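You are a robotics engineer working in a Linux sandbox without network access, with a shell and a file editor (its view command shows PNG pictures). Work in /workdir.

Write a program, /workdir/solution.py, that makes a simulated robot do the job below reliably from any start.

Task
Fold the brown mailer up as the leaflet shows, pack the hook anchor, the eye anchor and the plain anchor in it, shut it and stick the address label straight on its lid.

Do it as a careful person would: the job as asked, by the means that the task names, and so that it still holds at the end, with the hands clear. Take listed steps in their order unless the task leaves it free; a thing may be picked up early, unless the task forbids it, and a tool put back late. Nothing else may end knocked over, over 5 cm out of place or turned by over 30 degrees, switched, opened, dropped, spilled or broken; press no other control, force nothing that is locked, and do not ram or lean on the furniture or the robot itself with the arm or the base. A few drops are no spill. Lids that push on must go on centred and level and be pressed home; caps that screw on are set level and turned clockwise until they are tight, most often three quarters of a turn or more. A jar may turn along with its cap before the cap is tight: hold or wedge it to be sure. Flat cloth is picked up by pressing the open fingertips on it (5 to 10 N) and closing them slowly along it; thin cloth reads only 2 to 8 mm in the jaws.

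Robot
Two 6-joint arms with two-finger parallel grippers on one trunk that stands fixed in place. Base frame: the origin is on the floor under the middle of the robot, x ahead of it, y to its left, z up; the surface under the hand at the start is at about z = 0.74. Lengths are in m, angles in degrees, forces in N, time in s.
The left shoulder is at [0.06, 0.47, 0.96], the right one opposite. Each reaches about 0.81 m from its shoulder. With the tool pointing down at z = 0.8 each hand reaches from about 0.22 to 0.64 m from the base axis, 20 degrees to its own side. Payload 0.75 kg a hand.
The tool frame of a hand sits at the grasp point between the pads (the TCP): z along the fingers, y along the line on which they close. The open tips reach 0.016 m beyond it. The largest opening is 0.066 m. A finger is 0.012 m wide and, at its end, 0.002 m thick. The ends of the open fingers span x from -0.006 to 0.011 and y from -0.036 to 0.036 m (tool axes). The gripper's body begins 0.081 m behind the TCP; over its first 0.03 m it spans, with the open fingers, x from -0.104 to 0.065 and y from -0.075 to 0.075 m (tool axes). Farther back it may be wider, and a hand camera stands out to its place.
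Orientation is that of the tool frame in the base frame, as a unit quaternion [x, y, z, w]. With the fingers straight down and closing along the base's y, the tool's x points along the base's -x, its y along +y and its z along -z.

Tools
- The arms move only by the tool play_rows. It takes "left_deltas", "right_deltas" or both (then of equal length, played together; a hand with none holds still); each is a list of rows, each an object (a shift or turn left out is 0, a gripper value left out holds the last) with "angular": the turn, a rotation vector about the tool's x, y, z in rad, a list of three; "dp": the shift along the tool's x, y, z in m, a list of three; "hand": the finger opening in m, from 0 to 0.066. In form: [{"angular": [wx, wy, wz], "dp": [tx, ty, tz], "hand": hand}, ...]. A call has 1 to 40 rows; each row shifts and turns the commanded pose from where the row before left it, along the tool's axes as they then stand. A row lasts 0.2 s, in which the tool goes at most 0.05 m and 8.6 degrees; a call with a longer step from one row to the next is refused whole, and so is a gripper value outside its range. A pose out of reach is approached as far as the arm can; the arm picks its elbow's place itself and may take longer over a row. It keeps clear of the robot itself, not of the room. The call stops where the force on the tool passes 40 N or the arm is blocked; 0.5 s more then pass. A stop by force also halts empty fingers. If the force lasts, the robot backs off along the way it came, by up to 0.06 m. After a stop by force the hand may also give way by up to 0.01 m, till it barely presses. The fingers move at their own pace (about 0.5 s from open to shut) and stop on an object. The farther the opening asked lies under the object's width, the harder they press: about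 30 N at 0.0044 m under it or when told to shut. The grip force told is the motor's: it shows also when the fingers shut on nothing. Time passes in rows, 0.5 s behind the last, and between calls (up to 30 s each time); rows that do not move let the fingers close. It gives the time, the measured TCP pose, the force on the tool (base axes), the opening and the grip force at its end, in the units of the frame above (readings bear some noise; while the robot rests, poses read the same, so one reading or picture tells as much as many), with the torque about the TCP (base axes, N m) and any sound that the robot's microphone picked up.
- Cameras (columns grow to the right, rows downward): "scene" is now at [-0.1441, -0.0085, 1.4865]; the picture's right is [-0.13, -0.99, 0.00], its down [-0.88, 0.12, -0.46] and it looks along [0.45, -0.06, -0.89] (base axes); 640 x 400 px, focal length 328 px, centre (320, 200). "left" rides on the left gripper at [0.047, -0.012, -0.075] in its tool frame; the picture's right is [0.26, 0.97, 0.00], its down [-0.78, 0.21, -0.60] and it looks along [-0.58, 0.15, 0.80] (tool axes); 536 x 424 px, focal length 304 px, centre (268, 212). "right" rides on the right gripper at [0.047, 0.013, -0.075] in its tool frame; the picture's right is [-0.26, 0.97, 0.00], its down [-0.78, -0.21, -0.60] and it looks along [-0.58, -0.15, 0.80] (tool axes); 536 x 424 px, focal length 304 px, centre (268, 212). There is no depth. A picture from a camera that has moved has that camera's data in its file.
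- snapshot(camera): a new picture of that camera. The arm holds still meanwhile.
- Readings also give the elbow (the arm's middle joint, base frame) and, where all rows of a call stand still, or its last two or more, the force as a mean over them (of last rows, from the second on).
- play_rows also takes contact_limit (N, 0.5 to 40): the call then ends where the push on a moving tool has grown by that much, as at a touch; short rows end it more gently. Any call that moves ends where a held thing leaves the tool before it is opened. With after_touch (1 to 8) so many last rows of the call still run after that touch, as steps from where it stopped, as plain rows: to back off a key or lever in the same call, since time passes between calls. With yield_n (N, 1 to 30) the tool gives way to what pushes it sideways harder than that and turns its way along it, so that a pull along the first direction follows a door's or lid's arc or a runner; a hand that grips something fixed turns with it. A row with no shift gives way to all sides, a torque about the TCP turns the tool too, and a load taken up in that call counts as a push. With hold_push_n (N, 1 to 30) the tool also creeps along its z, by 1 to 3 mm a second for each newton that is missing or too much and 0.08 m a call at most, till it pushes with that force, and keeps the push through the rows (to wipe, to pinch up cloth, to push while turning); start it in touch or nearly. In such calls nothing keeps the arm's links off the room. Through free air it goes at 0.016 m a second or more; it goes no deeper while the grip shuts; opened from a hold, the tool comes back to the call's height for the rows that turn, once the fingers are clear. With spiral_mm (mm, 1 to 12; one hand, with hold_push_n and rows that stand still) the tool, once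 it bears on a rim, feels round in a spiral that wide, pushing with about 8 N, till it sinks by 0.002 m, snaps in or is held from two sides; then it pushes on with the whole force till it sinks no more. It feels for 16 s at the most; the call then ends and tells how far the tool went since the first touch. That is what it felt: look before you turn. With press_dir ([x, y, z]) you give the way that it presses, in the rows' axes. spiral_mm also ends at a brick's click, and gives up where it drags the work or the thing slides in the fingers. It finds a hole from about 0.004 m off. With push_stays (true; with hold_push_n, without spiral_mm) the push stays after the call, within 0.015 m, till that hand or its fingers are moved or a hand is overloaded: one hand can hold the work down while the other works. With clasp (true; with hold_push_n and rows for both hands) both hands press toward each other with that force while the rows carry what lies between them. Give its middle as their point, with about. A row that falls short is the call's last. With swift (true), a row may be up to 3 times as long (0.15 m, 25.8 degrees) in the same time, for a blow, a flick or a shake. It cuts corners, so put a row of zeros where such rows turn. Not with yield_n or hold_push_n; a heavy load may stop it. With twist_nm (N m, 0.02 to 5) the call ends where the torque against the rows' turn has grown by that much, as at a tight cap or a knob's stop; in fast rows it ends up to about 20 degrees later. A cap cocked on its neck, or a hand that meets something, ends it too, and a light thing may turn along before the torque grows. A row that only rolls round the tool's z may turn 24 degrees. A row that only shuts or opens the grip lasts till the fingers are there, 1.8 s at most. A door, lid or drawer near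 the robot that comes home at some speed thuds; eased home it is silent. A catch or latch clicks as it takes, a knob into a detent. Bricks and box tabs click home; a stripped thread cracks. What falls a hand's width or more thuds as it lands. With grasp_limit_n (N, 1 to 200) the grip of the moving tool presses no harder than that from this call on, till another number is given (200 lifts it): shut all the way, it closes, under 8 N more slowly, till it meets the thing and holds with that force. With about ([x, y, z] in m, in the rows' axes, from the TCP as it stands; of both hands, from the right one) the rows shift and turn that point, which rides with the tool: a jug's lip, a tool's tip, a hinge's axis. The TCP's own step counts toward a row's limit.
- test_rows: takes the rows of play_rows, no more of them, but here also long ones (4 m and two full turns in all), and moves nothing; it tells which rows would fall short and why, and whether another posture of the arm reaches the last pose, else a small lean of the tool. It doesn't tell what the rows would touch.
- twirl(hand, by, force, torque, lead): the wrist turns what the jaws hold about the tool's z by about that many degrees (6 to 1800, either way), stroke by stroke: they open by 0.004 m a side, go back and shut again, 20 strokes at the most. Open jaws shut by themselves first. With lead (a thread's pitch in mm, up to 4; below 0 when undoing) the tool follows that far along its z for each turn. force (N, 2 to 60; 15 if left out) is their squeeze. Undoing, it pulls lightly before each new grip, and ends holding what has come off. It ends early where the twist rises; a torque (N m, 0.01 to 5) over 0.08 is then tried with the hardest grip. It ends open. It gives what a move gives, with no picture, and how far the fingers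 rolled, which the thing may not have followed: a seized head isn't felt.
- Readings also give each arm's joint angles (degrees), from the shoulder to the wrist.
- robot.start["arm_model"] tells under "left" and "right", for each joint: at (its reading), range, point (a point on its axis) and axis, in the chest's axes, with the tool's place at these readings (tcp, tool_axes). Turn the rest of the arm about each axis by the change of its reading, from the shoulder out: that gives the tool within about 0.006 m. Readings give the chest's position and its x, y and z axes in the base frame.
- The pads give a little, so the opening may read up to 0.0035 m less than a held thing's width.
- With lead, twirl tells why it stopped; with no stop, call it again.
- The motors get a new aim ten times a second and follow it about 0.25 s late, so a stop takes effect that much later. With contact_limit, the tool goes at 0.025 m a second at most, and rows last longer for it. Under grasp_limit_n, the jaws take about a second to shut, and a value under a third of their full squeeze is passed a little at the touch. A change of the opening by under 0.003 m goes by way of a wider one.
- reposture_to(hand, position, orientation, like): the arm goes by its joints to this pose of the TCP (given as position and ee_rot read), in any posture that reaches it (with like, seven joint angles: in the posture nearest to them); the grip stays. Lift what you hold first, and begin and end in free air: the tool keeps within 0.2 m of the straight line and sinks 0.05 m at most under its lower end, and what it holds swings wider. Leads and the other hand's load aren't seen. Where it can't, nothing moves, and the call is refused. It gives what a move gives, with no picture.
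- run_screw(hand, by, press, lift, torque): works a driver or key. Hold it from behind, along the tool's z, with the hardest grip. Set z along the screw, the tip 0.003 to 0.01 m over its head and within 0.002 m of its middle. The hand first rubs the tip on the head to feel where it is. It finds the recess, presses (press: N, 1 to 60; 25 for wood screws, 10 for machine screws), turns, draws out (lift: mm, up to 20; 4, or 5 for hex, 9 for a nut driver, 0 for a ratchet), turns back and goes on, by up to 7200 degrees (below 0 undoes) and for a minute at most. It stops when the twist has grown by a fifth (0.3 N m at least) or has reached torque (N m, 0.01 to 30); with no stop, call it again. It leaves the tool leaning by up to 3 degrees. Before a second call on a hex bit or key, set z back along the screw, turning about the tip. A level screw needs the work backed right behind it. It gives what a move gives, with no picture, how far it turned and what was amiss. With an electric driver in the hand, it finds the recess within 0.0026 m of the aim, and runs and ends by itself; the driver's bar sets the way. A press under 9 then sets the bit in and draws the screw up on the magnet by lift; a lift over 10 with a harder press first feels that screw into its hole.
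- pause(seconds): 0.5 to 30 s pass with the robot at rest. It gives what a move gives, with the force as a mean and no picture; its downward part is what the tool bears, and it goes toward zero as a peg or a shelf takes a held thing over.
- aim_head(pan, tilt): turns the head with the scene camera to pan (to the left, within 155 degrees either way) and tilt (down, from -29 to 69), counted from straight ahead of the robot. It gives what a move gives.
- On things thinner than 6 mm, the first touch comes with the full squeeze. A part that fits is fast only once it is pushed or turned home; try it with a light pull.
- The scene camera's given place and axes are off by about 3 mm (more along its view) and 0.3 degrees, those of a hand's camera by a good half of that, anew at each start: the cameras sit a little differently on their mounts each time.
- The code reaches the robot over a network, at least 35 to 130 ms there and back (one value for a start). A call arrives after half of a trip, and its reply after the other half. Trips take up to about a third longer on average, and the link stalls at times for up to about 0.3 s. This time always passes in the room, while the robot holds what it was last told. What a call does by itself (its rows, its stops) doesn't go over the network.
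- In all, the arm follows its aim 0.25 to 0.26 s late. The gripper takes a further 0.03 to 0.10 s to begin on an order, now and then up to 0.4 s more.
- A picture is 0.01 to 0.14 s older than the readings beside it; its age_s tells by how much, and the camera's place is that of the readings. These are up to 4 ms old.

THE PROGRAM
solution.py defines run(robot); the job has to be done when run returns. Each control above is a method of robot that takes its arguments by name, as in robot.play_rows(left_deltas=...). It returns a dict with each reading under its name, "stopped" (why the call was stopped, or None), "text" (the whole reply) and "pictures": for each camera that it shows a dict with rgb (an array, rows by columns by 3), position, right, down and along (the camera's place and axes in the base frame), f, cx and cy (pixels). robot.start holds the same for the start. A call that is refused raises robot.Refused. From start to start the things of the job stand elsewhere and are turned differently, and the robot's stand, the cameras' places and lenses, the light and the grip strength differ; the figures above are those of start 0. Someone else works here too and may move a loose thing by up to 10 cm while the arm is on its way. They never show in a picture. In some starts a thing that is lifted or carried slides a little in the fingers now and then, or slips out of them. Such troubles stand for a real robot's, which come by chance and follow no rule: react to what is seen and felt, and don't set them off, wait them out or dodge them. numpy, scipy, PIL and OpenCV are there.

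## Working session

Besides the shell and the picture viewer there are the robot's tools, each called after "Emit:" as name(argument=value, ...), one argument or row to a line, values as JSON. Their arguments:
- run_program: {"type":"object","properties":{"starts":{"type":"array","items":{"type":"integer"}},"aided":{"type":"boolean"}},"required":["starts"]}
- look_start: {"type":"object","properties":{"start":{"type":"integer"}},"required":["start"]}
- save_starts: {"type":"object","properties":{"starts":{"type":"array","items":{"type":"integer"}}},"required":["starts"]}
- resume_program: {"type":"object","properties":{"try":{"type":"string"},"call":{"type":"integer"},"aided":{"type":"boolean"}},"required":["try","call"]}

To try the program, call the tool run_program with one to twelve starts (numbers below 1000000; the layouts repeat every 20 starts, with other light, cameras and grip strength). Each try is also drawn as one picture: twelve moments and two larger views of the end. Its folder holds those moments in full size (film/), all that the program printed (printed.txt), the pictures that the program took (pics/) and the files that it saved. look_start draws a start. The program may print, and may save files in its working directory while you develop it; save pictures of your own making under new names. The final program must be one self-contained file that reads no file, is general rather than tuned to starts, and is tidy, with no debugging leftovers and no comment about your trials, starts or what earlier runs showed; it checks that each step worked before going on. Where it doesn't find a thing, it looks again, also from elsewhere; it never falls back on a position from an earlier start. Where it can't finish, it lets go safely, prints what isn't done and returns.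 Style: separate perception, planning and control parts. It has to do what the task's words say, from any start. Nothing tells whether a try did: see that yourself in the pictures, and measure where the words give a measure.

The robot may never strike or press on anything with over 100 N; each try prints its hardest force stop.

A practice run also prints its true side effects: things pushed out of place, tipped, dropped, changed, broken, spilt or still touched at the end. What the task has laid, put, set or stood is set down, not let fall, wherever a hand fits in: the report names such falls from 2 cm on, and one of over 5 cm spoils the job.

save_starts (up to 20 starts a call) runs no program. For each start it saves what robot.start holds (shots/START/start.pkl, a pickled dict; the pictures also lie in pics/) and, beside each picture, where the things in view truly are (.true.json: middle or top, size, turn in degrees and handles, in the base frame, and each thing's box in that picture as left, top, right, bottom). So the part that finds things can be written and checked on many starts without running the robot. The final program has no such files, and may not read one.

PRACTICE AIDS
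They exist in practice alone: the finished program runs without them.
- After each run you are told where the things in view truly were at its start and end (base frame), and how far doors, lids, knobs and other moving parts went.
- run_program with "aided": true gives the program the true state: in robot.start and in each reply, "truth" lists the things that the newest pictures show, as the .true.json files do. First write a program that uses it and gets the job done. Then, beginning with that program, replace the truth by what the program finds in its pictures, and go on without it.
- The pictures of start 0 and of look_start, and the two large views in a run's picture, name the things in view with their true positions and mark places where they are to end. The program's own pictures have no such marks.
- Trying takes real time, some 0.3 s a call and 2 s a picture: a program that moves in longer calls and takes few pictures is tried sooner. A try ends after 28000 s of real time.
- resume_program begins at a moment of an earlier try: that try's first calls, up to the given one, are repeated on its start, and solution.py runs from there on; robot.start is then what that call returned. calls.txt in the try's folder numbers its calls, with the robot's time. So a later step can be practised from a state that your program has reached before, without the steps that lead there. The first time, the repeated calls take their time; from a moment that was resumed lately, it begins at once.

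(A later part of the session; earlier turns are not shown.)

View /workdir/runs/064_start110/film.png

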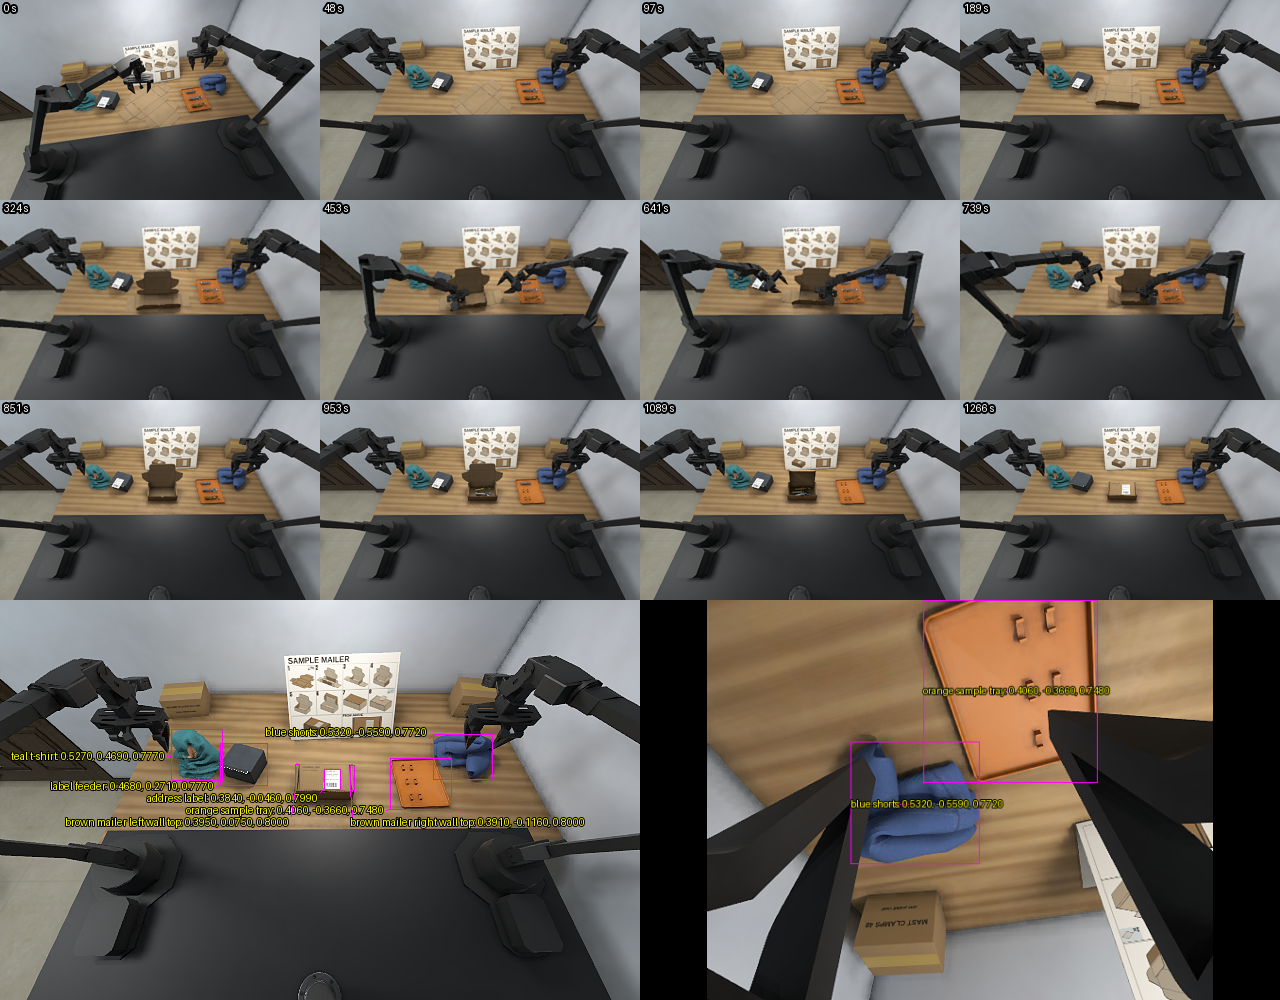

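```bash
cd /workdir; wc -l src/*.py; cat mk.sh; cat /tmp/ed1.py; cat src/a_geom.py
```

```text
   308 src/a_geom.py
   470 src/b_percept.py
   136 src/b_things.py
   231 src/c_control.py
   626 src/c_plan.py
   668 src/e_job.py
   201 src/z_dev.py
  2640 total
#!/bin/bash
# usage: mk.sh "RESUME" "UNTIL"   |   mk.sh final
cd /workdir
cat src/a_geom.py src/b_percept.py src/b_things.py src/c_plan.py src/c_control.py src/e_job.py > solution.py
if [ "$1" != final ]; then cat src/z_dev.py >> solution.py; echo "RESUME=${1:-None}; UNTIL=${2:-None}; $3" >> solution.py; fi
python3 -m py_compile solution.py && wc -l solution.py
import re
def sub(f,a,b,n=1):
    p=f'/workdir/src/{f}.py'; s=open(p).read()
    assert s.count(a)==n,(f,a[:60],s.count(a))
    open(p,'w').write(s.replace(a,b))
def between(f,a,b,new):
    p=f'/workdir/src/{f}.py'; s=open(p).read()
    i=s.index(a); j=s.index(b,i) if b else len(s)
    open(p,'w').write(s[:i]+new+s[j:])
"""Folds a roll-end mailer, packs three anchors in it, shuts it and labels it.

Lengths are in mm and angles in degrees. The mailer's frame has its origin on the table
under the middle of the base, u (x) toward the lid, v (y) to the left and z up.
"""
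import re
from collections import namedtuple
from copy import copy
from functools import partial
from itertools import product

import cv2
import numpy as np
from scipy import ndimage
from scipy.optimize import minimize
from scipy.spatial.distance import cdist
from scipy.spatial.transform import Rotation

# ======================================================================================
# Geometry
# ======================================================================================

U, V, Z = np.eye(3)
LEFT, RIGHT, SCENE = 1, -1, 0
HAND = {LEFT: 'left', RIGHT: 'right'}
TABLE = 740.0


def vec(*values):
    return np.array(values, float)


def unit(v):
    return np.asarray(v, float) / np.linalg.norm(v)


def at_most(v, length):
    return v * min(1, length / max(np.linalg.norm(v), 1e-9))


def sin(angle):
    return np.sin(np.radians(angle))


def cos(angle):
    return np.cos(np.radians(angle))


def atan2(y, x):
    return np.degrees(np.arctan2(y, x))


def wrap(angle):
    return (angle + 180) % 360 - 180


def steps(start, end, most):
    """Evenly spaced values after start, up to and with end, at most `most` apart."""
    return np.linspace(start, end, max(1, int(np.ceil(abs(end - start) / most))) + 1)[1:]


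def turn(axis, angle):
    """Rotation matrix about a unit axis."""
    cross = np.array([[0, -axis[2], axis[1]], [axis[2], 0, -axis[0]], [-axis[1], axis[0], 0]])
    return np.eye(3) + sin(angle) * cross + (1 - cos(angle)) * cross @ cross


def rotvec(matrix):
    return Rotation.from_matrix(matrix).as_rotvec()


def from_rotvec(vector):
    return Rotation.from_rotvec(vector).as_matrix()


class Pose(namedtuple('Pose', 'p R')):
    """A place and an orientation; also the map from that frame to its parent's."""

    def __matmul__(self, other):
        return Pose(self.p + self.R @ other.p, self.R @ other.R)

    def __call__(self, points):
        return np.asarray(points, float) @ self.R.T + self.p

    @property
    def inv(self):
        return Pose(-self.R.T @ self.p, self.R.T)

    @property
    def yaw(self):
        return atan2(self.R[1, 0], self.R[0, 0])


WORLD = Pose(np.zeros(3), np.eye(3))


def planar(x, y, yaw=0, z=0):
    return Pose(vec(x, y, z), turn(Z, yaw))


def on_table(x, y, yaw=0, height=0):
    return planar(x, y, yaw, TABLE + height)


def hinged(point, axis, angle):
    """The motion that turns by angle about a line."""
    R = turn(axis, angle)
    return Pose(point - R @ point, R)


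def between(a, b, share):
    return Pose(a.p + share * (b.p - a.p), a.R @ from_rotvec(share * rotvec(a.R.T @ b.R)))


def in_steps(poses, shift, spin):
    """Poses along a path, at most so many mm and degrees apart."""
    result = list(poses[:1])
    for a, b in zip(poses, poses[1:]):
        count = max(np.linalg.norm(b.p - a.p) / shift,
                    np.degrees(np.linalg.norm(rotvec(a.R.T @ b.R))) / spin, 1e-6)
        result += [between(a, b, share) for share in steps(0, 1, 1 / count)]
    return result


class Block(namedtuple('Block', 'pose half top')):
    """An upright box on the table: the pose of its middle, its half sides and its height."""

    def distance(self, points):
        aside = (np.abs(self.pose.inv(points)[..., :2]) - self.half).max(-1)
        return np.maximum(aside, points[..., 2] - TABLE - self.top)


def tool(back, closing):
    """Hand orientation from the direction fingertip-to-wrist and the line of closing.

    The hand's camera lies on the side back x closing, its bulky housing opposite."""
    z = -unit(back)
    y = unit(closing - z * (closing @ z))
    return np.column_stack([np.cross(y, z), y, z])


def lean(toward, angle):
    """The vertical, leant by angle toward a level direction."""
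    return cos(angle) * Z + sin(angle) * np.asarray(toward, float)


# ======================================================================================
# The arms' kinematics
# ======================================================================================

TIP = vec(3.6, 0, 16)                   # the shut fingertips, from the TCP in tool axes
UPPER_ARM, FOREARM, WRIST_TO_TCP = vec(59.55, 0, 300), 300.0, 200.0
JOINT_LOW, JOINT_HIGH = vec(-175, -104, 14, -175, -105, -175), vec(175, 70, 178, 175, 126, 175)
JOINT_STIFFNESS = vec(48, 265, 240, 10.4, 37, 10.4)     # N m per radian


def shoulder(side):
    return vec(60, 470 * side, 960)


def chain(side, q):
    """Fingertip pose, and each joint's place and axis, at joint angles q."""
    p, R, joints = shoulder(side), np.eye(3), []
    links = (0 * Z, UPPER_ARM, FOREARM * Z, 0 * Z, 0 * Z, WRIST_TO_TCP * Z + TIP)
    for axis, angle, link in zip((-side * Z, V, V, -side * Z, V, -side * Z), q, links):
        joints.append((p, R @ axis))
        R = R @ turn(axis, angle)
        p = p + R @ link
    return Pose(p, R), joints


def forward(side, q):
    return chain(side, q)[0]


def jacobian(side, q):
    """Fingertip shift per radian of each joint."""
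    tip, joints = chain(side, q)
    return np.column_stack([np.cross(axis, tip.p - p) for p, axis in joints])


def give(side, q, force):
    """How far the soft joints yield when the fingertips exert a force."""
    return np.degrees(jacobian(side, q).T @ force / 1000 / JOINT_STIFFNESS)


def postures(side, pose):
    """Joint angles for a fingertip pose, by the sign of the wrist's bend; none if too far."""
    wrist = pose(-TIP - WRIST_TO_TCP * Z) - shoulder(side)
    upper, kink = np.linalg.norm(UPPER_ARM), atan2(UPPER_ARM[0], UPPER_ARM[2])
    bend = (wrist @ wrist - upper ** 2 - FOREARM ** 2) / (2 * upper * FOREARM)
    if abs(bend) > 1:
        return {}
    bend = np.degrees(np.arccos(bend))
    yaw = atan2(wrist[1], wrist[0])
    lift = (atan2(np.hypot(*wrist[:2]), wrist[2]) - kink
            - atan2(FOREARM * sin(bend), upper + FOREARM * cos(bend)))
    M = (turn(Z, yaw) @ turn(V, lift + bend + kink)).T @ pose.R
    q = vec(-side * yaw, lift, bend + kink, -side * atan2(M[1, 2], M[0, 2]),
            np.degrees(np.arccos(np.clip(M[2, 2], -1, 1))), -side * atan2(M[2, 1], -M[2, 0]))
    return {1: q, -1: wrap(q + vec(0, 0, 0, 180, -2 * q[4], 180))}


def allowed(q, margin=0):
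    return q is not None and (q > JOINT_LOW + margin).all() and (q < JOINT_HIGH - margin).all()


def inverse(side, pose, near):
    """Joint angles for a fingertip pose, in the posture next to `near`; None if too far."""
    options = [near + wrap(q - near) for q in postures(side, pose).values()]
    return min(options, key=lambda q: np.abs(q - near).sum(), default=None)


def follow(side, q, poses, margin=0):
    """The joint angles after going straight through the poses; None if the arm can't."""
    for pose in in_steps(poses, 30, 8):
        last, q = q, inverse(side, pose, q)
        if not allowed(q, margin) or np.abs(q - last).max() > 35:
            return None
    return q


def hand_points(gap):
    """Points all over a hand, from its fingertips."""
    slices = [(-5 - 0.36 * s, 5 + 0.36 * s, gap / 2 + 2 + 0.46 * s, s) for s in range(0, 61, 12)]
    slices += [(-34, 25, 75, 92), (-34, 25, 75, 122), (-106, -30, 35, 100), (-106, -30, 35, 150),
               (25, 60, 25, 80), (-34, 30, 45, 170)]
    return np.array([(x, y, -s) for low, high, half, s in slices
                     for x in np.linspace(low, high, 3) for y in np.linspace(-half, half, 5)])


# ======================================================================================
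# The mailer
# ======================================================================================

CARD = 3.0
WALL_U, EAR_V, SIDE_V, WING_V = 56.5, 95.0, 98.3, 87.0     # creases of the flat blank
TOP_V, INNER_V, INNER_END = 156.5, 163.2, 218.5
LID_U, FLAP_U, FLAP_END = 114.6, 223.7, 275.5
FRONT, BACK = -1, 1
WALLS = {FRONT: 'front', BACK: 'back'}

Panel = namedtuple('Panel', 'parent point axis outline')


def build_panels():
    """Every panel's parent, crease and outline (u, v) in the flat blank, parents first."""
    panels = {}

    def add(name, parent, point, outward, outline):
        panels[name] = Panel(parent, vec(*point, CARD / 2), np.cross(outward, Z),
                             np.array(outline, float))

    def mirrored(half):
        return half + [(u, -v) for u, v in reversed(half)]

    add('base', None, (0, 0), U, mirrored([(-WALL_U, SIDE_V), (WALL_U, SIDE_V)]))
    add('front', 'base', (-WALL_U, 0), -U, mirrored(
        [(-104, 0.1), (-107, 7.5), (-LID_U, 10.5), (-LID_U, EAR_V), (-WALL_U, EAR_V)]))
    add('back', 'base', (WALL_U, 0), U, mirrored([(WALL_U, EAR_V), (LID_U, EAR_V)]))
    add('lid', 'back', (LID_U, 0), U, mirrored([(LID_U, WING_V), (FLAP_U, WING_V)]))
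    add('flap', 'lid', (FLAP_U, 0), U, mirrored(
        [(FLAP_U, 82), (253.5, 82), (262, 80.3), (269, 75.5), (273.8, 68.5), (FLAP_END, 60)]))
    ear = [(59, EAR_V), (59, 144), (63, 148), (96.5, 148), (110.5, 123), (112.5, EAR_V)]
    wing = [(118, WING_V), (121, 100), (128, 111), (140, 123), (152, 131), (163, 135.5),
            (200, 135.5), (216, WING_V)]
    for side in (LEFT, RIGHT):
        def strip(v0, half0, v1, half1):
            return [(-half0, side * v0), (-half1, side * v1), (half1, side * v1),
                    (half0, side * v0)]

        for end, wall in WALLS.items():
            add(('ear', end, side), wall, (0, side * EAR_V), side * V,
                [(end * u, side * v) for u, v in ear])
        add(('wing', side), 'lid', (0, side * WING_V), side * V, [(u, side * v) for u, v in wing])
        add(('outer', side), 'base', (0, side * SIDE_V), side * V,
            strip(SIDE_V, 57.5, TOP_V, 57.5))
        add(('top', side), ('outer', side), (0, side * TOP_V), side * V,
            strip(TOP_V, 57.5, INNER_V, 54))
        add(('inner', side), ('top', side), (0, side * INNER_V), side * V,
            strip(INNER_V, 54, INNER_END, 52))
    return panels


PANELS = build_panels()
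NAMES = list(PANELS)


def lineage(name):
    """A panel and those by which it hangs on the base."""
    return [] if name is None else [name] + lineage(PANELS[name].parent)


def children(name):
    return [other for other in NAMES if PANELS[other].parent == name]


def fold(angles):
    """For each panel, the motion from the flat blank to where these angles put it."""
    places = {}
    for name, panel in PANELS.items():
        places[name] = (places.get(panel.parent, WORLD)
                        @ hinged(panel.point, panel.axis, angles.get(name, 0)))
    return places


def folded(name, angles):
    return fold(angles)[name]
```

```bash
cd /workdir; cat src/b_percept.py
```

```text
# ======================================================================================
# Perception: pictures, and the mailer in them
# ======================================================================================

FINGER_SLICES = (((-5.5, 5.5), (0, 2), -0.5), ((-10, 7.5), (0, 7), 12), ((-22, 16), (2, 19), 45),
                 ((-30, 20), (4, 38), 62), ((-30, 20), (6, 46), 85))


class View:
    """A picture with its camera, whose pose is in the base frame."""

    def __init__(self, picture):
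        axes = np.column_stack([picture[key] for key in ('right', 'down', 'along')])
        self.pose = Pose(1000 * vec(*picture['position']), Rotation.from_matrix(axes).as_matrix())
        self.f, self.centre = picture['f'], vec(picture['cx'], picture['cy']) - 0.5
        self.rgb = np.asarray(picture['rgb'])[..., :3].astype(np.float32)
        log = np.log(self.rgb + 6)
        self.light = log.mean(2)
        self.warmth = log[..., 0] - log[..., 2]
        smooth, tint = (cv2.GaussianBlur(x, (0, 0), 1) for x in (self.rgb, self.warmth))
        dark = smooth.max(2) < 75
        black = dark & (tint < np.percentile(tint[dark], 35) + 0.3) if dark.any() else dark
        black = cv2.morphologyEx(black.astype(np.uint8), cv2.MORPH_OPEN, np.ones((4, 4)))
        self.robot = cv2.dilate(black, np.ones((7, 7))).astype(np.float32)

    def cover_fingers(self, mount, gap):
        """Marks where a hand's camera sees its own fingers."""
        for flip in (1, -1):
            corners = [(x, flip * (gap / 2 + y), -back)
                       for xs, ys, back in FINGER_SLICES for x in xs for y in ys]
            pixels = np.clip(self.pixels(mount.inv(corners)), -4000, 4000).astype(np.int32)
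            cv2.fillConvexPoly(self.robot, cv2.convexHull(pixels), 1)

    def pixels(self, points):
        """Pixels of points given in the camera's frame."""
        return points[..., :2] / np.maximum(points[..., 2:], 1) * self.f + self.centre

    def project(self, points):
        return self.pixels(self.pose.inv(points))

    def rays(self, pixels):
        pixels = np.asarray(pixels, float)
        rays = np.concatenate([(pixels - self.centre) / self.f, np.ones_like(pixels[..., :1])], -1)
        return rays @ self.pose.R.T

    def cast(self, pixels, height):
        """Where the rays through pixels meet a level plane."""
        rays = self.rays(pixels)
        return self.pose.p + rays * (height - self.pose.p[2]) / rays[..., 2:]

    @staticmethod
    def sample(image, pixels, outside=np.nan):
        flat = pixels.reshape(len(pixels), -1, 2).astype(np.float32)
        values = cv2.remap(np.asarray(image, np.float32), flat[..., 0], flat[..., 1],
                           cv2.INTER_LINEAR, borderValue=(outside,) * 4)
        return values.reshape(pixels.shape[:-1] + image.shape[2:])


def build_marks():
    """The lines of each panel: (start, end, whether it is the panel's crease)."""
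    marks = {name: [] for name in PANELS}
    for name, panel in PANELS.items():
        creases = [other for key, other in PANELS.items() if name in (key, other.parent)
                   and other.parent is not None]
        outline = np.c_[panel.outline, np.full(len(panel.outline), CARD / 2)]
        if np.cross(outline, np.roll(outline, -1, 0))[:, 2].sum() < 0:
            outline = outline[::-1]
        for a, b in zip(outline, np.roll(outline, -1, 0)):
            on = [c for c in creases
                  if np.abs(np.cross(np.array([a, b]) - c.point, c.axis)).max() < 0.1]
            if not on or on[0] is panel:
                marks[name].append((a, b, bool(on)))
    return marks


MARKS = build_marks()


def within(outline, points, margin):
    """Which points lie inside a convex outline, or within margin of it."""
    hull = cv2.convexHull(outline.astype(np.float32))[:, 0]
    sides = np.roll(hull, -1, 0) - hull
    normals = sides[:, ::-1] * [1, -1] / np.linalg.norm(sides, axis=1, keepdims=True)
    return ((points[:, None, :2] - hull) * normals).sum(2).max(1) < margin


class Sketch:
    """Short pieces of the mailer's lines that a camera sees; `seen` is the mailer's pose
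    in the camera's frame."""

    def __init__(self, view, seen, angles, panels=NAMES):
        self.pitch = np.clip(7000 / np.linalg.norm(seen.p), 8, 14)
        eye, places = seen.inv.p, fold(angles)
        rows = [row for name in panels for mark in MARKS[name]
                for row in self.cut(view, seen @ places[name], name, angles.get(name, 0), *mark)]
        self.count = len(rows)
        if rows:
            self.owner, self.beside, self.flat, self.along, self.scored = map(np.array, zip(*rows))
            shown = ~self.hidden(self.place(self.flat, angles), eye, places)
            for key in ('owner', 'beside', 'flat', 'along', 'scored'):
                setattr(self, key, getattr(self, key)[shown])
            self.count = int(shown.sum())

    def cut(self, view, seen, name, angle, a, b, crease):
        """The pieces of one line, moved out to where it shows on the thick card."""
        along, sight = unit(b - a), seen.inv.p - (a + b) / 2
        outward, offset = np.cross(along, Z), np.sign(sight[2]) * Z
        if crease and angle > 12:
            inside = turn(PANELS[name].axis, -angle / 2) @ Z
            hollow = min(sight[2], sight @ turn(PANELS[name].axis, -angle) @ Z) > 0
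            offset = inside / max(cos(angle / 2), 0.5) if hollow else -1.2 * inside
        elif abs(sight[2]) < 0.08 * np.linalg.norm(sight) and sight @ outward < 0:
            return []
        dense = np.linspace(a, b, int(np.linalg.norm(b - a)) + 2) + CARD / 2 * offset
        local = seen(dense)
        pixels = view.pixels(local)
        walked = np.r_[0, np.cumsum(np.linalg.norm(np.diff(pixels, axis=0), axis=1))]
        count = min(int(walked[-1] / self.pitch + 0.6), len(dense))
        middles = np.searchsorted(walked, (np.arange(count) + 0.5) * walked[-1] / max(count, 1))
        beside = NAMES.index(PANELS[name].parent if crease else name)
        return [(NAMES.index(name), beside, dense[i], along, crease and angle <= 12)
                for i in np.unique(middles)
                if local[i, 2] > 30 and (np.abs(pixels[i] / view.centre - 1) < 1).all()]

    def hidden(self, points, eye, places):
        result = np.zeros(len(points), bool)
        for index, name in enumerate(NAMES):
            p, e = (places[name].inv(x) - CARD / 2 * Z for x in (points, eye))
            crosses = (p[:, 2] * e[2] < 0) & (self.owner != index) & (self.beside != index)
            p = p[crosses]
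            result[crosses] |= within(PANELS[name].outline,
                                      p + (e - p) * p[:, 2:] / (p[:, 2:] - e[2]), 1.5)
        return result

    def place(self, flat, angles):
        points, places = np.empty_like(flat), fold(angles)
        for index in np.unique(self.owner):
            points[self.owner == index] = places[NAMES[index]](flat[self.owner == index])
        return points


def saturated(x):
    return x ** 2 / (1 + x ** 2)


class Probes(Sketch):
    """A sketch with the lines that the picture shows within `reach` pixels of each piece."""

    MOST_LINES = 10

    def __init__(self, view, seen, angles, reach, panels=NAMES):
        super().__init__(view, seen, angles, panels)
        self.view = view
        if not self.count:
            return

        def pixels(flat):
            return view.pixels(seen(self.place(flat, angles)))

        self.origin = pixels(self.flat)
        tangent = pixels(self.flat + 0.5 * self.along) - self.origin
        tangent /= np.linalg.norm(tangent, axis=1, keepdims=True)
        self.normal = tangent @ [[0, 1], [-1, 0]]
        outward = pixels(self.flat + np.cross(self.along, Z)) - self.origin
        self.normal *= np.where((outward * self.normal).sum(1) < 0, -1, 1)[:, None]
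        rim = pixels(self.flat * [1, 1, -1] + CARD * Z) - self.origin
        shows_rim = ((rim * self.normal).sum(1) > 1.5) & (self.owner == self.beside)
        self.noise = np.hypot(0.8, 0.6 * view.f / seen(self.place(self.flat, angles))[:, 2])
        self.across = np.arange(-reach - 6, reach + 6.1, 0.5)
        grid = (self.origin[:, None, None] + self.across[:, None, None] * self.normal[:, None, None]
                + np.linspace(-0.43, 0.43, 7)[:, None] * self.pitch * tangent[:, None, None])
        self.free = ndimage.minimum_filter1d(view.sample(view.robot, grid, 1).max(2) < 0.5, 5, 1)
        strength = self.respond(grid, shows_rim) * self.free
        best = np.argsort(-strength, 1)[:, :self.MOST_LINES]
        self.offsets, self.strength = self.across[best], np.take_along_axis(strength, best, 1)

    def respond(self, grid, shows_rim):
        """0 to 1 across each piece: how much it looks like a scored line, or like an edge."""
        light, warmth = (self.view.sample(image, grid, 0).mean(2)
                         for image in (self.view.light, self.view.warmth))
        scale = self.pitch / 14
        line = (ndimage.gaussian_filter1d(light, 7 * scale, 1)
                - ndimage.gaussian_filter1d(light, 2 * scale, 1))
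        step, tint = (ndimage.gaussian_filter1d(x, 2.2 * scale, 1, order=1) for x in (light, warmth))
        step = np.where(shows_rim[:, None] & (step > 0), 0, step)
        raw = np.where(self.scored[:, None], line / 0.02, np.hypot(step / 0.012, tint / 0.010))
        return ((raw == ndimage.maximum_filter1d(raw, 5, 1)) & (raw > 0.3)) * saturated(raw)

    def shifts(self, seen, angles):
        """How far each piece lies from where it was probed, across its line."""
        pixels = self.view.pixels(seen(self.place(self.flat, angles)))
        return ((pixels - self.origin) * self.normal).sum(1)

    def nearness(self, shifts, spread):
        return self.strength * np.exp(-0.5 * ((self.offsets - shifts[..., None]) / spread[:, None]) ** 2)

    def scores(self, shifts, slack=1.2):
        """How well each piece lies on a line; NaN where the picture can't tell."""
        index = np.clip(np.searchsorted(self.across, shifts), 0, len(self.across) - 1)
        return np.where(self.free[np.arange(self.count), index],
                        self.nearness(shifts, slack * self.noise).max(-1), np.nan)


def nudged(pose, x):
    """A pose shifted by x[:3] and turned by x[3:6] in its own axes."""
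    return pose @ Pose(x[:3], from_rotvec(np.radians(x[3:6])))


def slope(function, x, h=0.01):
    base = function(x)
    return np.column_stack([(function(x + h * e) - base) / h for e in np.eye(len(x))])


CHANCE = 0.3        # the score of a piece that lies anywhere
Fit = namedtuple('Fit', 'x information score pieces merit panels')


def found(fit):
    return fit.score > 0.55 and fit.merit > 7


def track(view, seen, angles, prior, loose=(), panels=NAMES):
    """Fits the mailer to a picture: a nudge of `seen`, then changes of the loose creases.

    `prior` is the covariance of these. Many guesses drawn from it are let settle on the
    lines near them; the best one is probed anew."""
    def state(x):
        changed = {name: angles.get(name, 0) + d for name, d in zip(loose, x[6:])}
        return nudged(seen, x), {**angles, **changed}

    x, stiffness, random = np.zeros(len(prior)), np.linalg.inv(prior), np.random.default_rng(0)
    for reach, count, share in ((60, 150, 1.2), (20, 40, 0.3), (6, 1, 0)):
        probes = Probes(view, *state(x), reach, panels)
        if probes.count < 6:
            return Fit(x, 0 * prior, 0, 0, 0, {})
        J = slope(lambda y: probes.shifts(*state(y)), x)
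        guesses = x + random.multivariate_normal(0 * x, share ** 2 * prior, count)
        guesses[0] = x
        for blur in np.geomspace(reach / 7, 0.3, 9):
            spread = np.hypot(blur, probes.noise)
            near = probes.nearness((guesses - x) @ J.T, spread)
            total = near.sum(2)
            aim = (near * probes.offsets).sum(2) / np.maximum(total, 1e-9) + J @ x
            weighted = J.T * (total / (total + 0.15) / (1.3 * spread) ** 2)[:, None]
            information = weighted @ J
            guesses = np.linalg.solve(information + stiffness, weighted @ aim[..., None])[..., 0]
        scores = probes.scores((guesses - x) @ J.T)
        merits = np.nansum(scores - CHANCE, 1) - 0.4 * (guesses @ stiffness * guesses).sum(1)
        best = np.argmax(merits)
        x = guesses[best]
    scores, shown = scores[best], np.isfinite(scores[best])
    swung = np.where(probes.owner == probes.beside, probes.owner, probes.beside)
    return Fit(x, information[best], scores[shown].sum() / max(shown.sum(), 1), shown.sum(), merits[best],
               {name: scores[shown & (swung == index)] for index, name in enumerate(NAMES)})


def belies(fit, name):
    """Whether the picture lacks the lines of a panel that should be in view."""
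    scores = fit.panels[name]
    return len(scores) >= 4 and scores.mean() < 0.35


def scan(view, seen, angles, name):
    """The angle at which a crease puts its panel best on the picture's lines, or None."""
    index, merits = NAMES.index(name), {}
    for angle in range(-20, 126, 4):
        probes = Probes(view, seen, {**angles, name: angle}, 10, [name, *children(name)])
        if probes.count:
            scores = probes.scores(np.zeros(probes.count), 2)[probes.beside == index]
            merits[angle] = np.nansum(scores - 1.4 * CHANCE)
    best = max(merits, key=merits.get, default=None)
    return best if merits and merits[best] > 1.2 else None


def line_maps(view, count):
    """For `count` directions, how near each pixel is to a line that runs that way."""
    maps = []
    y, x = np.mgrid[-7:8, -7:8]
    for angle in np.arange(count) * 180 / count:
        along, across = x * cos(angle) + y * sin(angle), y * cos(angle) - x * sin(angle)
        narrow, wide = (np.exp(-(along / 3) ** 2 / 2 - (across / s) ** 2 / 2) for s in (0.7, 2))
        narrow, wide = narrow / narrow.sum(), wide / wide.sum()
        line = cv2.filter2D(view.light, -1, wide - narrow)
        step = cv2.filter2D(view.light, -1, narrow * across)
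        maps.append(saturated(np.hypot(np.maximum(line, 0) / 0.015, step / 0.025)))
    maps = np.array(maps)
    maps = np.maximum(maps - maps.mean(0), 0)
    maps = [cv2.GaussianBlur(cv2.dilate(m, np.ones((3, 3))), (0, 0), 0.8) for m in maps]
    return [(m - cv2.GaussianBlur(m, (0, 0), 6)) * (1 - view.robot) for m in maps]


def sweep(view, around, angles, reach, spin, panels, count=4):
    """The likeliest places of the mailer within `reach` mm and `spin` degrees of one."""
    maps, rated = line_maps(view, 12), []
    shifts = np.mgrid[-reach:reach + 1:8, -reach:reach + 1:8, 0:1].reshape(3, -1).T
    for yaw in np.arange(-spin, spin + 1, 5):
        place = around @ planar(0, 0, yaw)
        sketch = Sketch(view, view.pose.inv @ place, angles, panels)
        points = place(sketch.place(sketch.flat, angles))
        tangent = (view.project(place(sketch.place(sketch.flat + sketch.along, angles)))
                   - view.project(points))
        ways = np.round(atan2(tangent[:, 1], tangent[:, 0]) / 180 * len(maps)) % len(maps)
        total = sum(view.sample(maps[int(way)], view.project(shifts[:, None] + points[ways == way]),
                                0).sum(1) for way in np.unique(ways))
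        rated.append((total.max(), Pose(place.p + shifts[np.argmax(total)], place.R)))
    return [place for _, place in sorted(rated, key=lambda item: -item[0])[:count]]


def nominal_mount(side):
    """A hand camera's pose from the fingertips."""
    axes = [[0.2563 * side, 0.9666, 0], [-0.7754, 0.2059 * side, -0.597],
            [-0.577, 0.1528 * side, 0.8023]]
    return Pose(vec(43.6, -12.45 * side, -91.5), Rotation.from_matrix(np.transpose(axes)).as_matrix())


FINGER_OUTLINE = np.array([[6.8, 40.4, -11.5], [5.1, 32.9, 0.5], [-4.95, 32.6, -0.2],
                           [-9.65, 33.95, -12.2]])


def measure_mount(view, side):
    """Where a hand camera truly sits, from the outline of the open fingertips."""
    nominal = nominal_mount(side)
    light = cv2.GaussianBlur(np.exp(view.light), (0, 0), 1.2)

    def misfit(shift):
        total = 0
        for flip in (1, -1):
            corners = view.pixels(Pose(nominal.p + shift, nominal.R).inv(FINGER_OUTLINE * [1, flip, 1]))
            for a, b in zip(corners, corners[1:]):
                normal = unit(b - a) @ [[0, 1], [-1, 0]]
                normal *= np.sign((a - corners.mean(0)) @ normal)
                line = np.linspace(a, b, 9)[1:-1]
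                outer, inner = view.sample(light, np.array([line + normal, line - normal]), 0)
                total += np.mean(outer - inner)
        return 0.2 * shift @ shift - total

    guesses = np.mgrid[-3:4:1.5, -3:4:1.5, -3:4:3].reshape(3, -1).T
    best = minimize(misfit, min(guesses, key=misfit) + 0.3, method='Powell', options={'xtol': 0.01})
    return Pose(nominal.p + best.x, nominal.R)


SURE, UNKNOWN = 5, 90       # doubts about a crease's angle
TOPS = [('top', side) for side in HAND]     # too narrow to be looked for by themselves
CREEP = 2                   # how far a bent crease may move between two looks


class Belief:
    """A Kalman filter over both arms' joint offsets, the mailer's place (x, y, z, yaw) and
    the error of the scene camera's pose; and the angles of the mailer's creases."""

    OFFSETS = {LEFT: slice(0, 6), RIGHT: slice(6, 12), SCENE: slice(16, 22)}

    def __init__(self):
        self.x = np.r_[np.zeros(14), TABLE, np.zeros(7)]
        self.P = np.diag(np.r_[[0.6, 0.6, 0.6, 2.5, 2, 3] * 2, 0, 0, 2, 0, 3, 3, 5, [0.3] * 3] ** 2)
        self.mount = {side: nominal_mount(side) for side in HAND}
        self.angles = dict.fromkeys(NAMES, 0.0)
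        self.doubts = dict.fromkeys(NAMES, 0.0)

    def offsets(self, side):
        return self.x[self.OFFSETS[side]].copy()

    @staticmethod
    def place_of(x):
        return Pose(x[12:15].copy(), turn(Z, x[15]))

    @property
    def place(self):
        return self.place_of(self.x)

    def put(self, pose, shift, spin):
        """The mailer is about at this pose, give or take so many mm and degrees."""
        self.x[[12, 13, 15]] = pose.p[0], pose.p[1], pose.yaw
        self.P[[12, 13, 15], [12, 13, 15]] += vec(shift, shift, spin) ** 2

    def doubt(self, shift, spin):
        self.put(self.place, shift, spin)

    def camera(self, side, reading, x=None):
        """A camera's true pose, from its arm's joint angles or the scene camera's read pose."""
        offsets = (self.x if x is None else x)[self.OFFSETS[side]]
        if side == SCENE:
            return nudged(reading, offsets)
        return forward(side, reading + offsets) @ self.mount[side]

    def expect(self, name, angle, doubt):
        """A crease is about at this angle; with a doubt of UNKNOWN it may be anywhere."""
        self.angles[name], self.doubts[name] = angle, doubt

    def known(self):
        """The panels whose places are known."""
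        return [name for name in NAMES if all(self.doubts[n] < UNKNOWN for n in lineage(name))]

    def weigh(self, view, side, reading, guesses):
        """Expects that one of several lists of creases which fits a picture best."""
        def merit(creases):
            for crease in creases:
                self.expect(*crease)
            return self.fit(view, side, reading)[0].merit

        for crease in max(guesses, key=merit, default=()):
            self.expect(*crease)

    def see(self, view, side, reading):
        """Takes in a picture; tells whether the mailer is found in it.

        A crease that is not where it was expected is looked for at all angles."""
        for name, doubt in self.doubts.items():
            self.doubts[name] = doubt and max(doubt, CREEP)
        fit, accept = self.fit(view, side, reading)
        belied = [name for name in self.known() if self.doubts[name] >= SURE and name not in TOPS
                  and (not found(fit) or belies(fit, name))]
        if belied:
            self.doubts.update(dict.fromkeys(belied, UNKNOWN))
            fit, accept = self.fit(view, side, reading)
        if not found(fit):
            return False
        accept()
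        seen, before = self.camera(side, reading).inv @ self.place, self.known()
        for name in NAMES if side != SCENE else ():
            if self.doubts[name] == UNKNOWN and PANELS[name].parent in self.known():
                angle = scan(view, seen, self.angles, name)
                if angle is not None:
                    self.expect(name, angle, SURE)
        if self.known() != before:
            self.fit(view, side, reading)[1]()
        return True

    def fit(self, view, side, reading):
        """The mailer's fit to a picture, and a function that takes it into the belief."""
        loose = [name for name in self.known() if self.doubts[name]]
        P = self.P.copy()
        if side != SCENE:
            joints = np.arange(len(P))[self.OFFSETS[side]]
            P[joints, joints] += vec(0.05, 0.06, 0.06, 0.15, 0.12, 0.15) ** 2
        seen = self.camera(side, reading).inv @ self.place

        def nudge(x):
            change = seen.inv @ self.camera(side, reading, x).inv @ self.place_of(x)
            return np.r_[change.p, np.degrees(rotvec(change.R))]

        H = slope(nudge, self.x)
        prior = np.diag(np.r_[np.zeros(6), [self.doubts[name] for name in loose]] ** 2)
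        prior[:6, :6] = H @ P @ H.T + np.diag([0.1] * 3 + [0.01] * 3)
        fit = track(view, seen, self.angles, prior, loose, self.known())

        def accept():
            gain = P @ H.T @ np.linalg.inv(prior[:6, :6])
            after = np.linalg.inv(np.linalg.inv(prior) + fit.information)
            self.x = self.x + gain @ fit.x[:6]
            self.P = P - gain @ (prior - after)[:6, :6] @ gain.T
            for name, change, variance in zip(loose, fit.x[6:], np.diag(after)[6:]):
                self.expect(name, self.angles[name] + change, np.sqrt(variance))

        return fit, accept

    def search(self, view, around, reach, spin):
        """Looks for the mailer all around a pose, in the scene camera's picture."""
        reading, view.pose = view.pose, self.camera(SCENE, view.pose)
        fits = [(track(view, view.pose.inv @ place, self.angles, np.diag(vec(6, 6, 2, 0.3, 0.3, 3) ** 2),
                       panels=self.known()), place)
                for place in sweep(view, around, self.angles, reach, spin, self.known())]
        fit, place = max(fits, key=lambda pair: pair[0].merit)
        view.pose = reading
        if not found(fit):
            return False
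        self.put(nudged(place, fit.x), 8, 3)
        return self.see(view, SCENE, reading)
```

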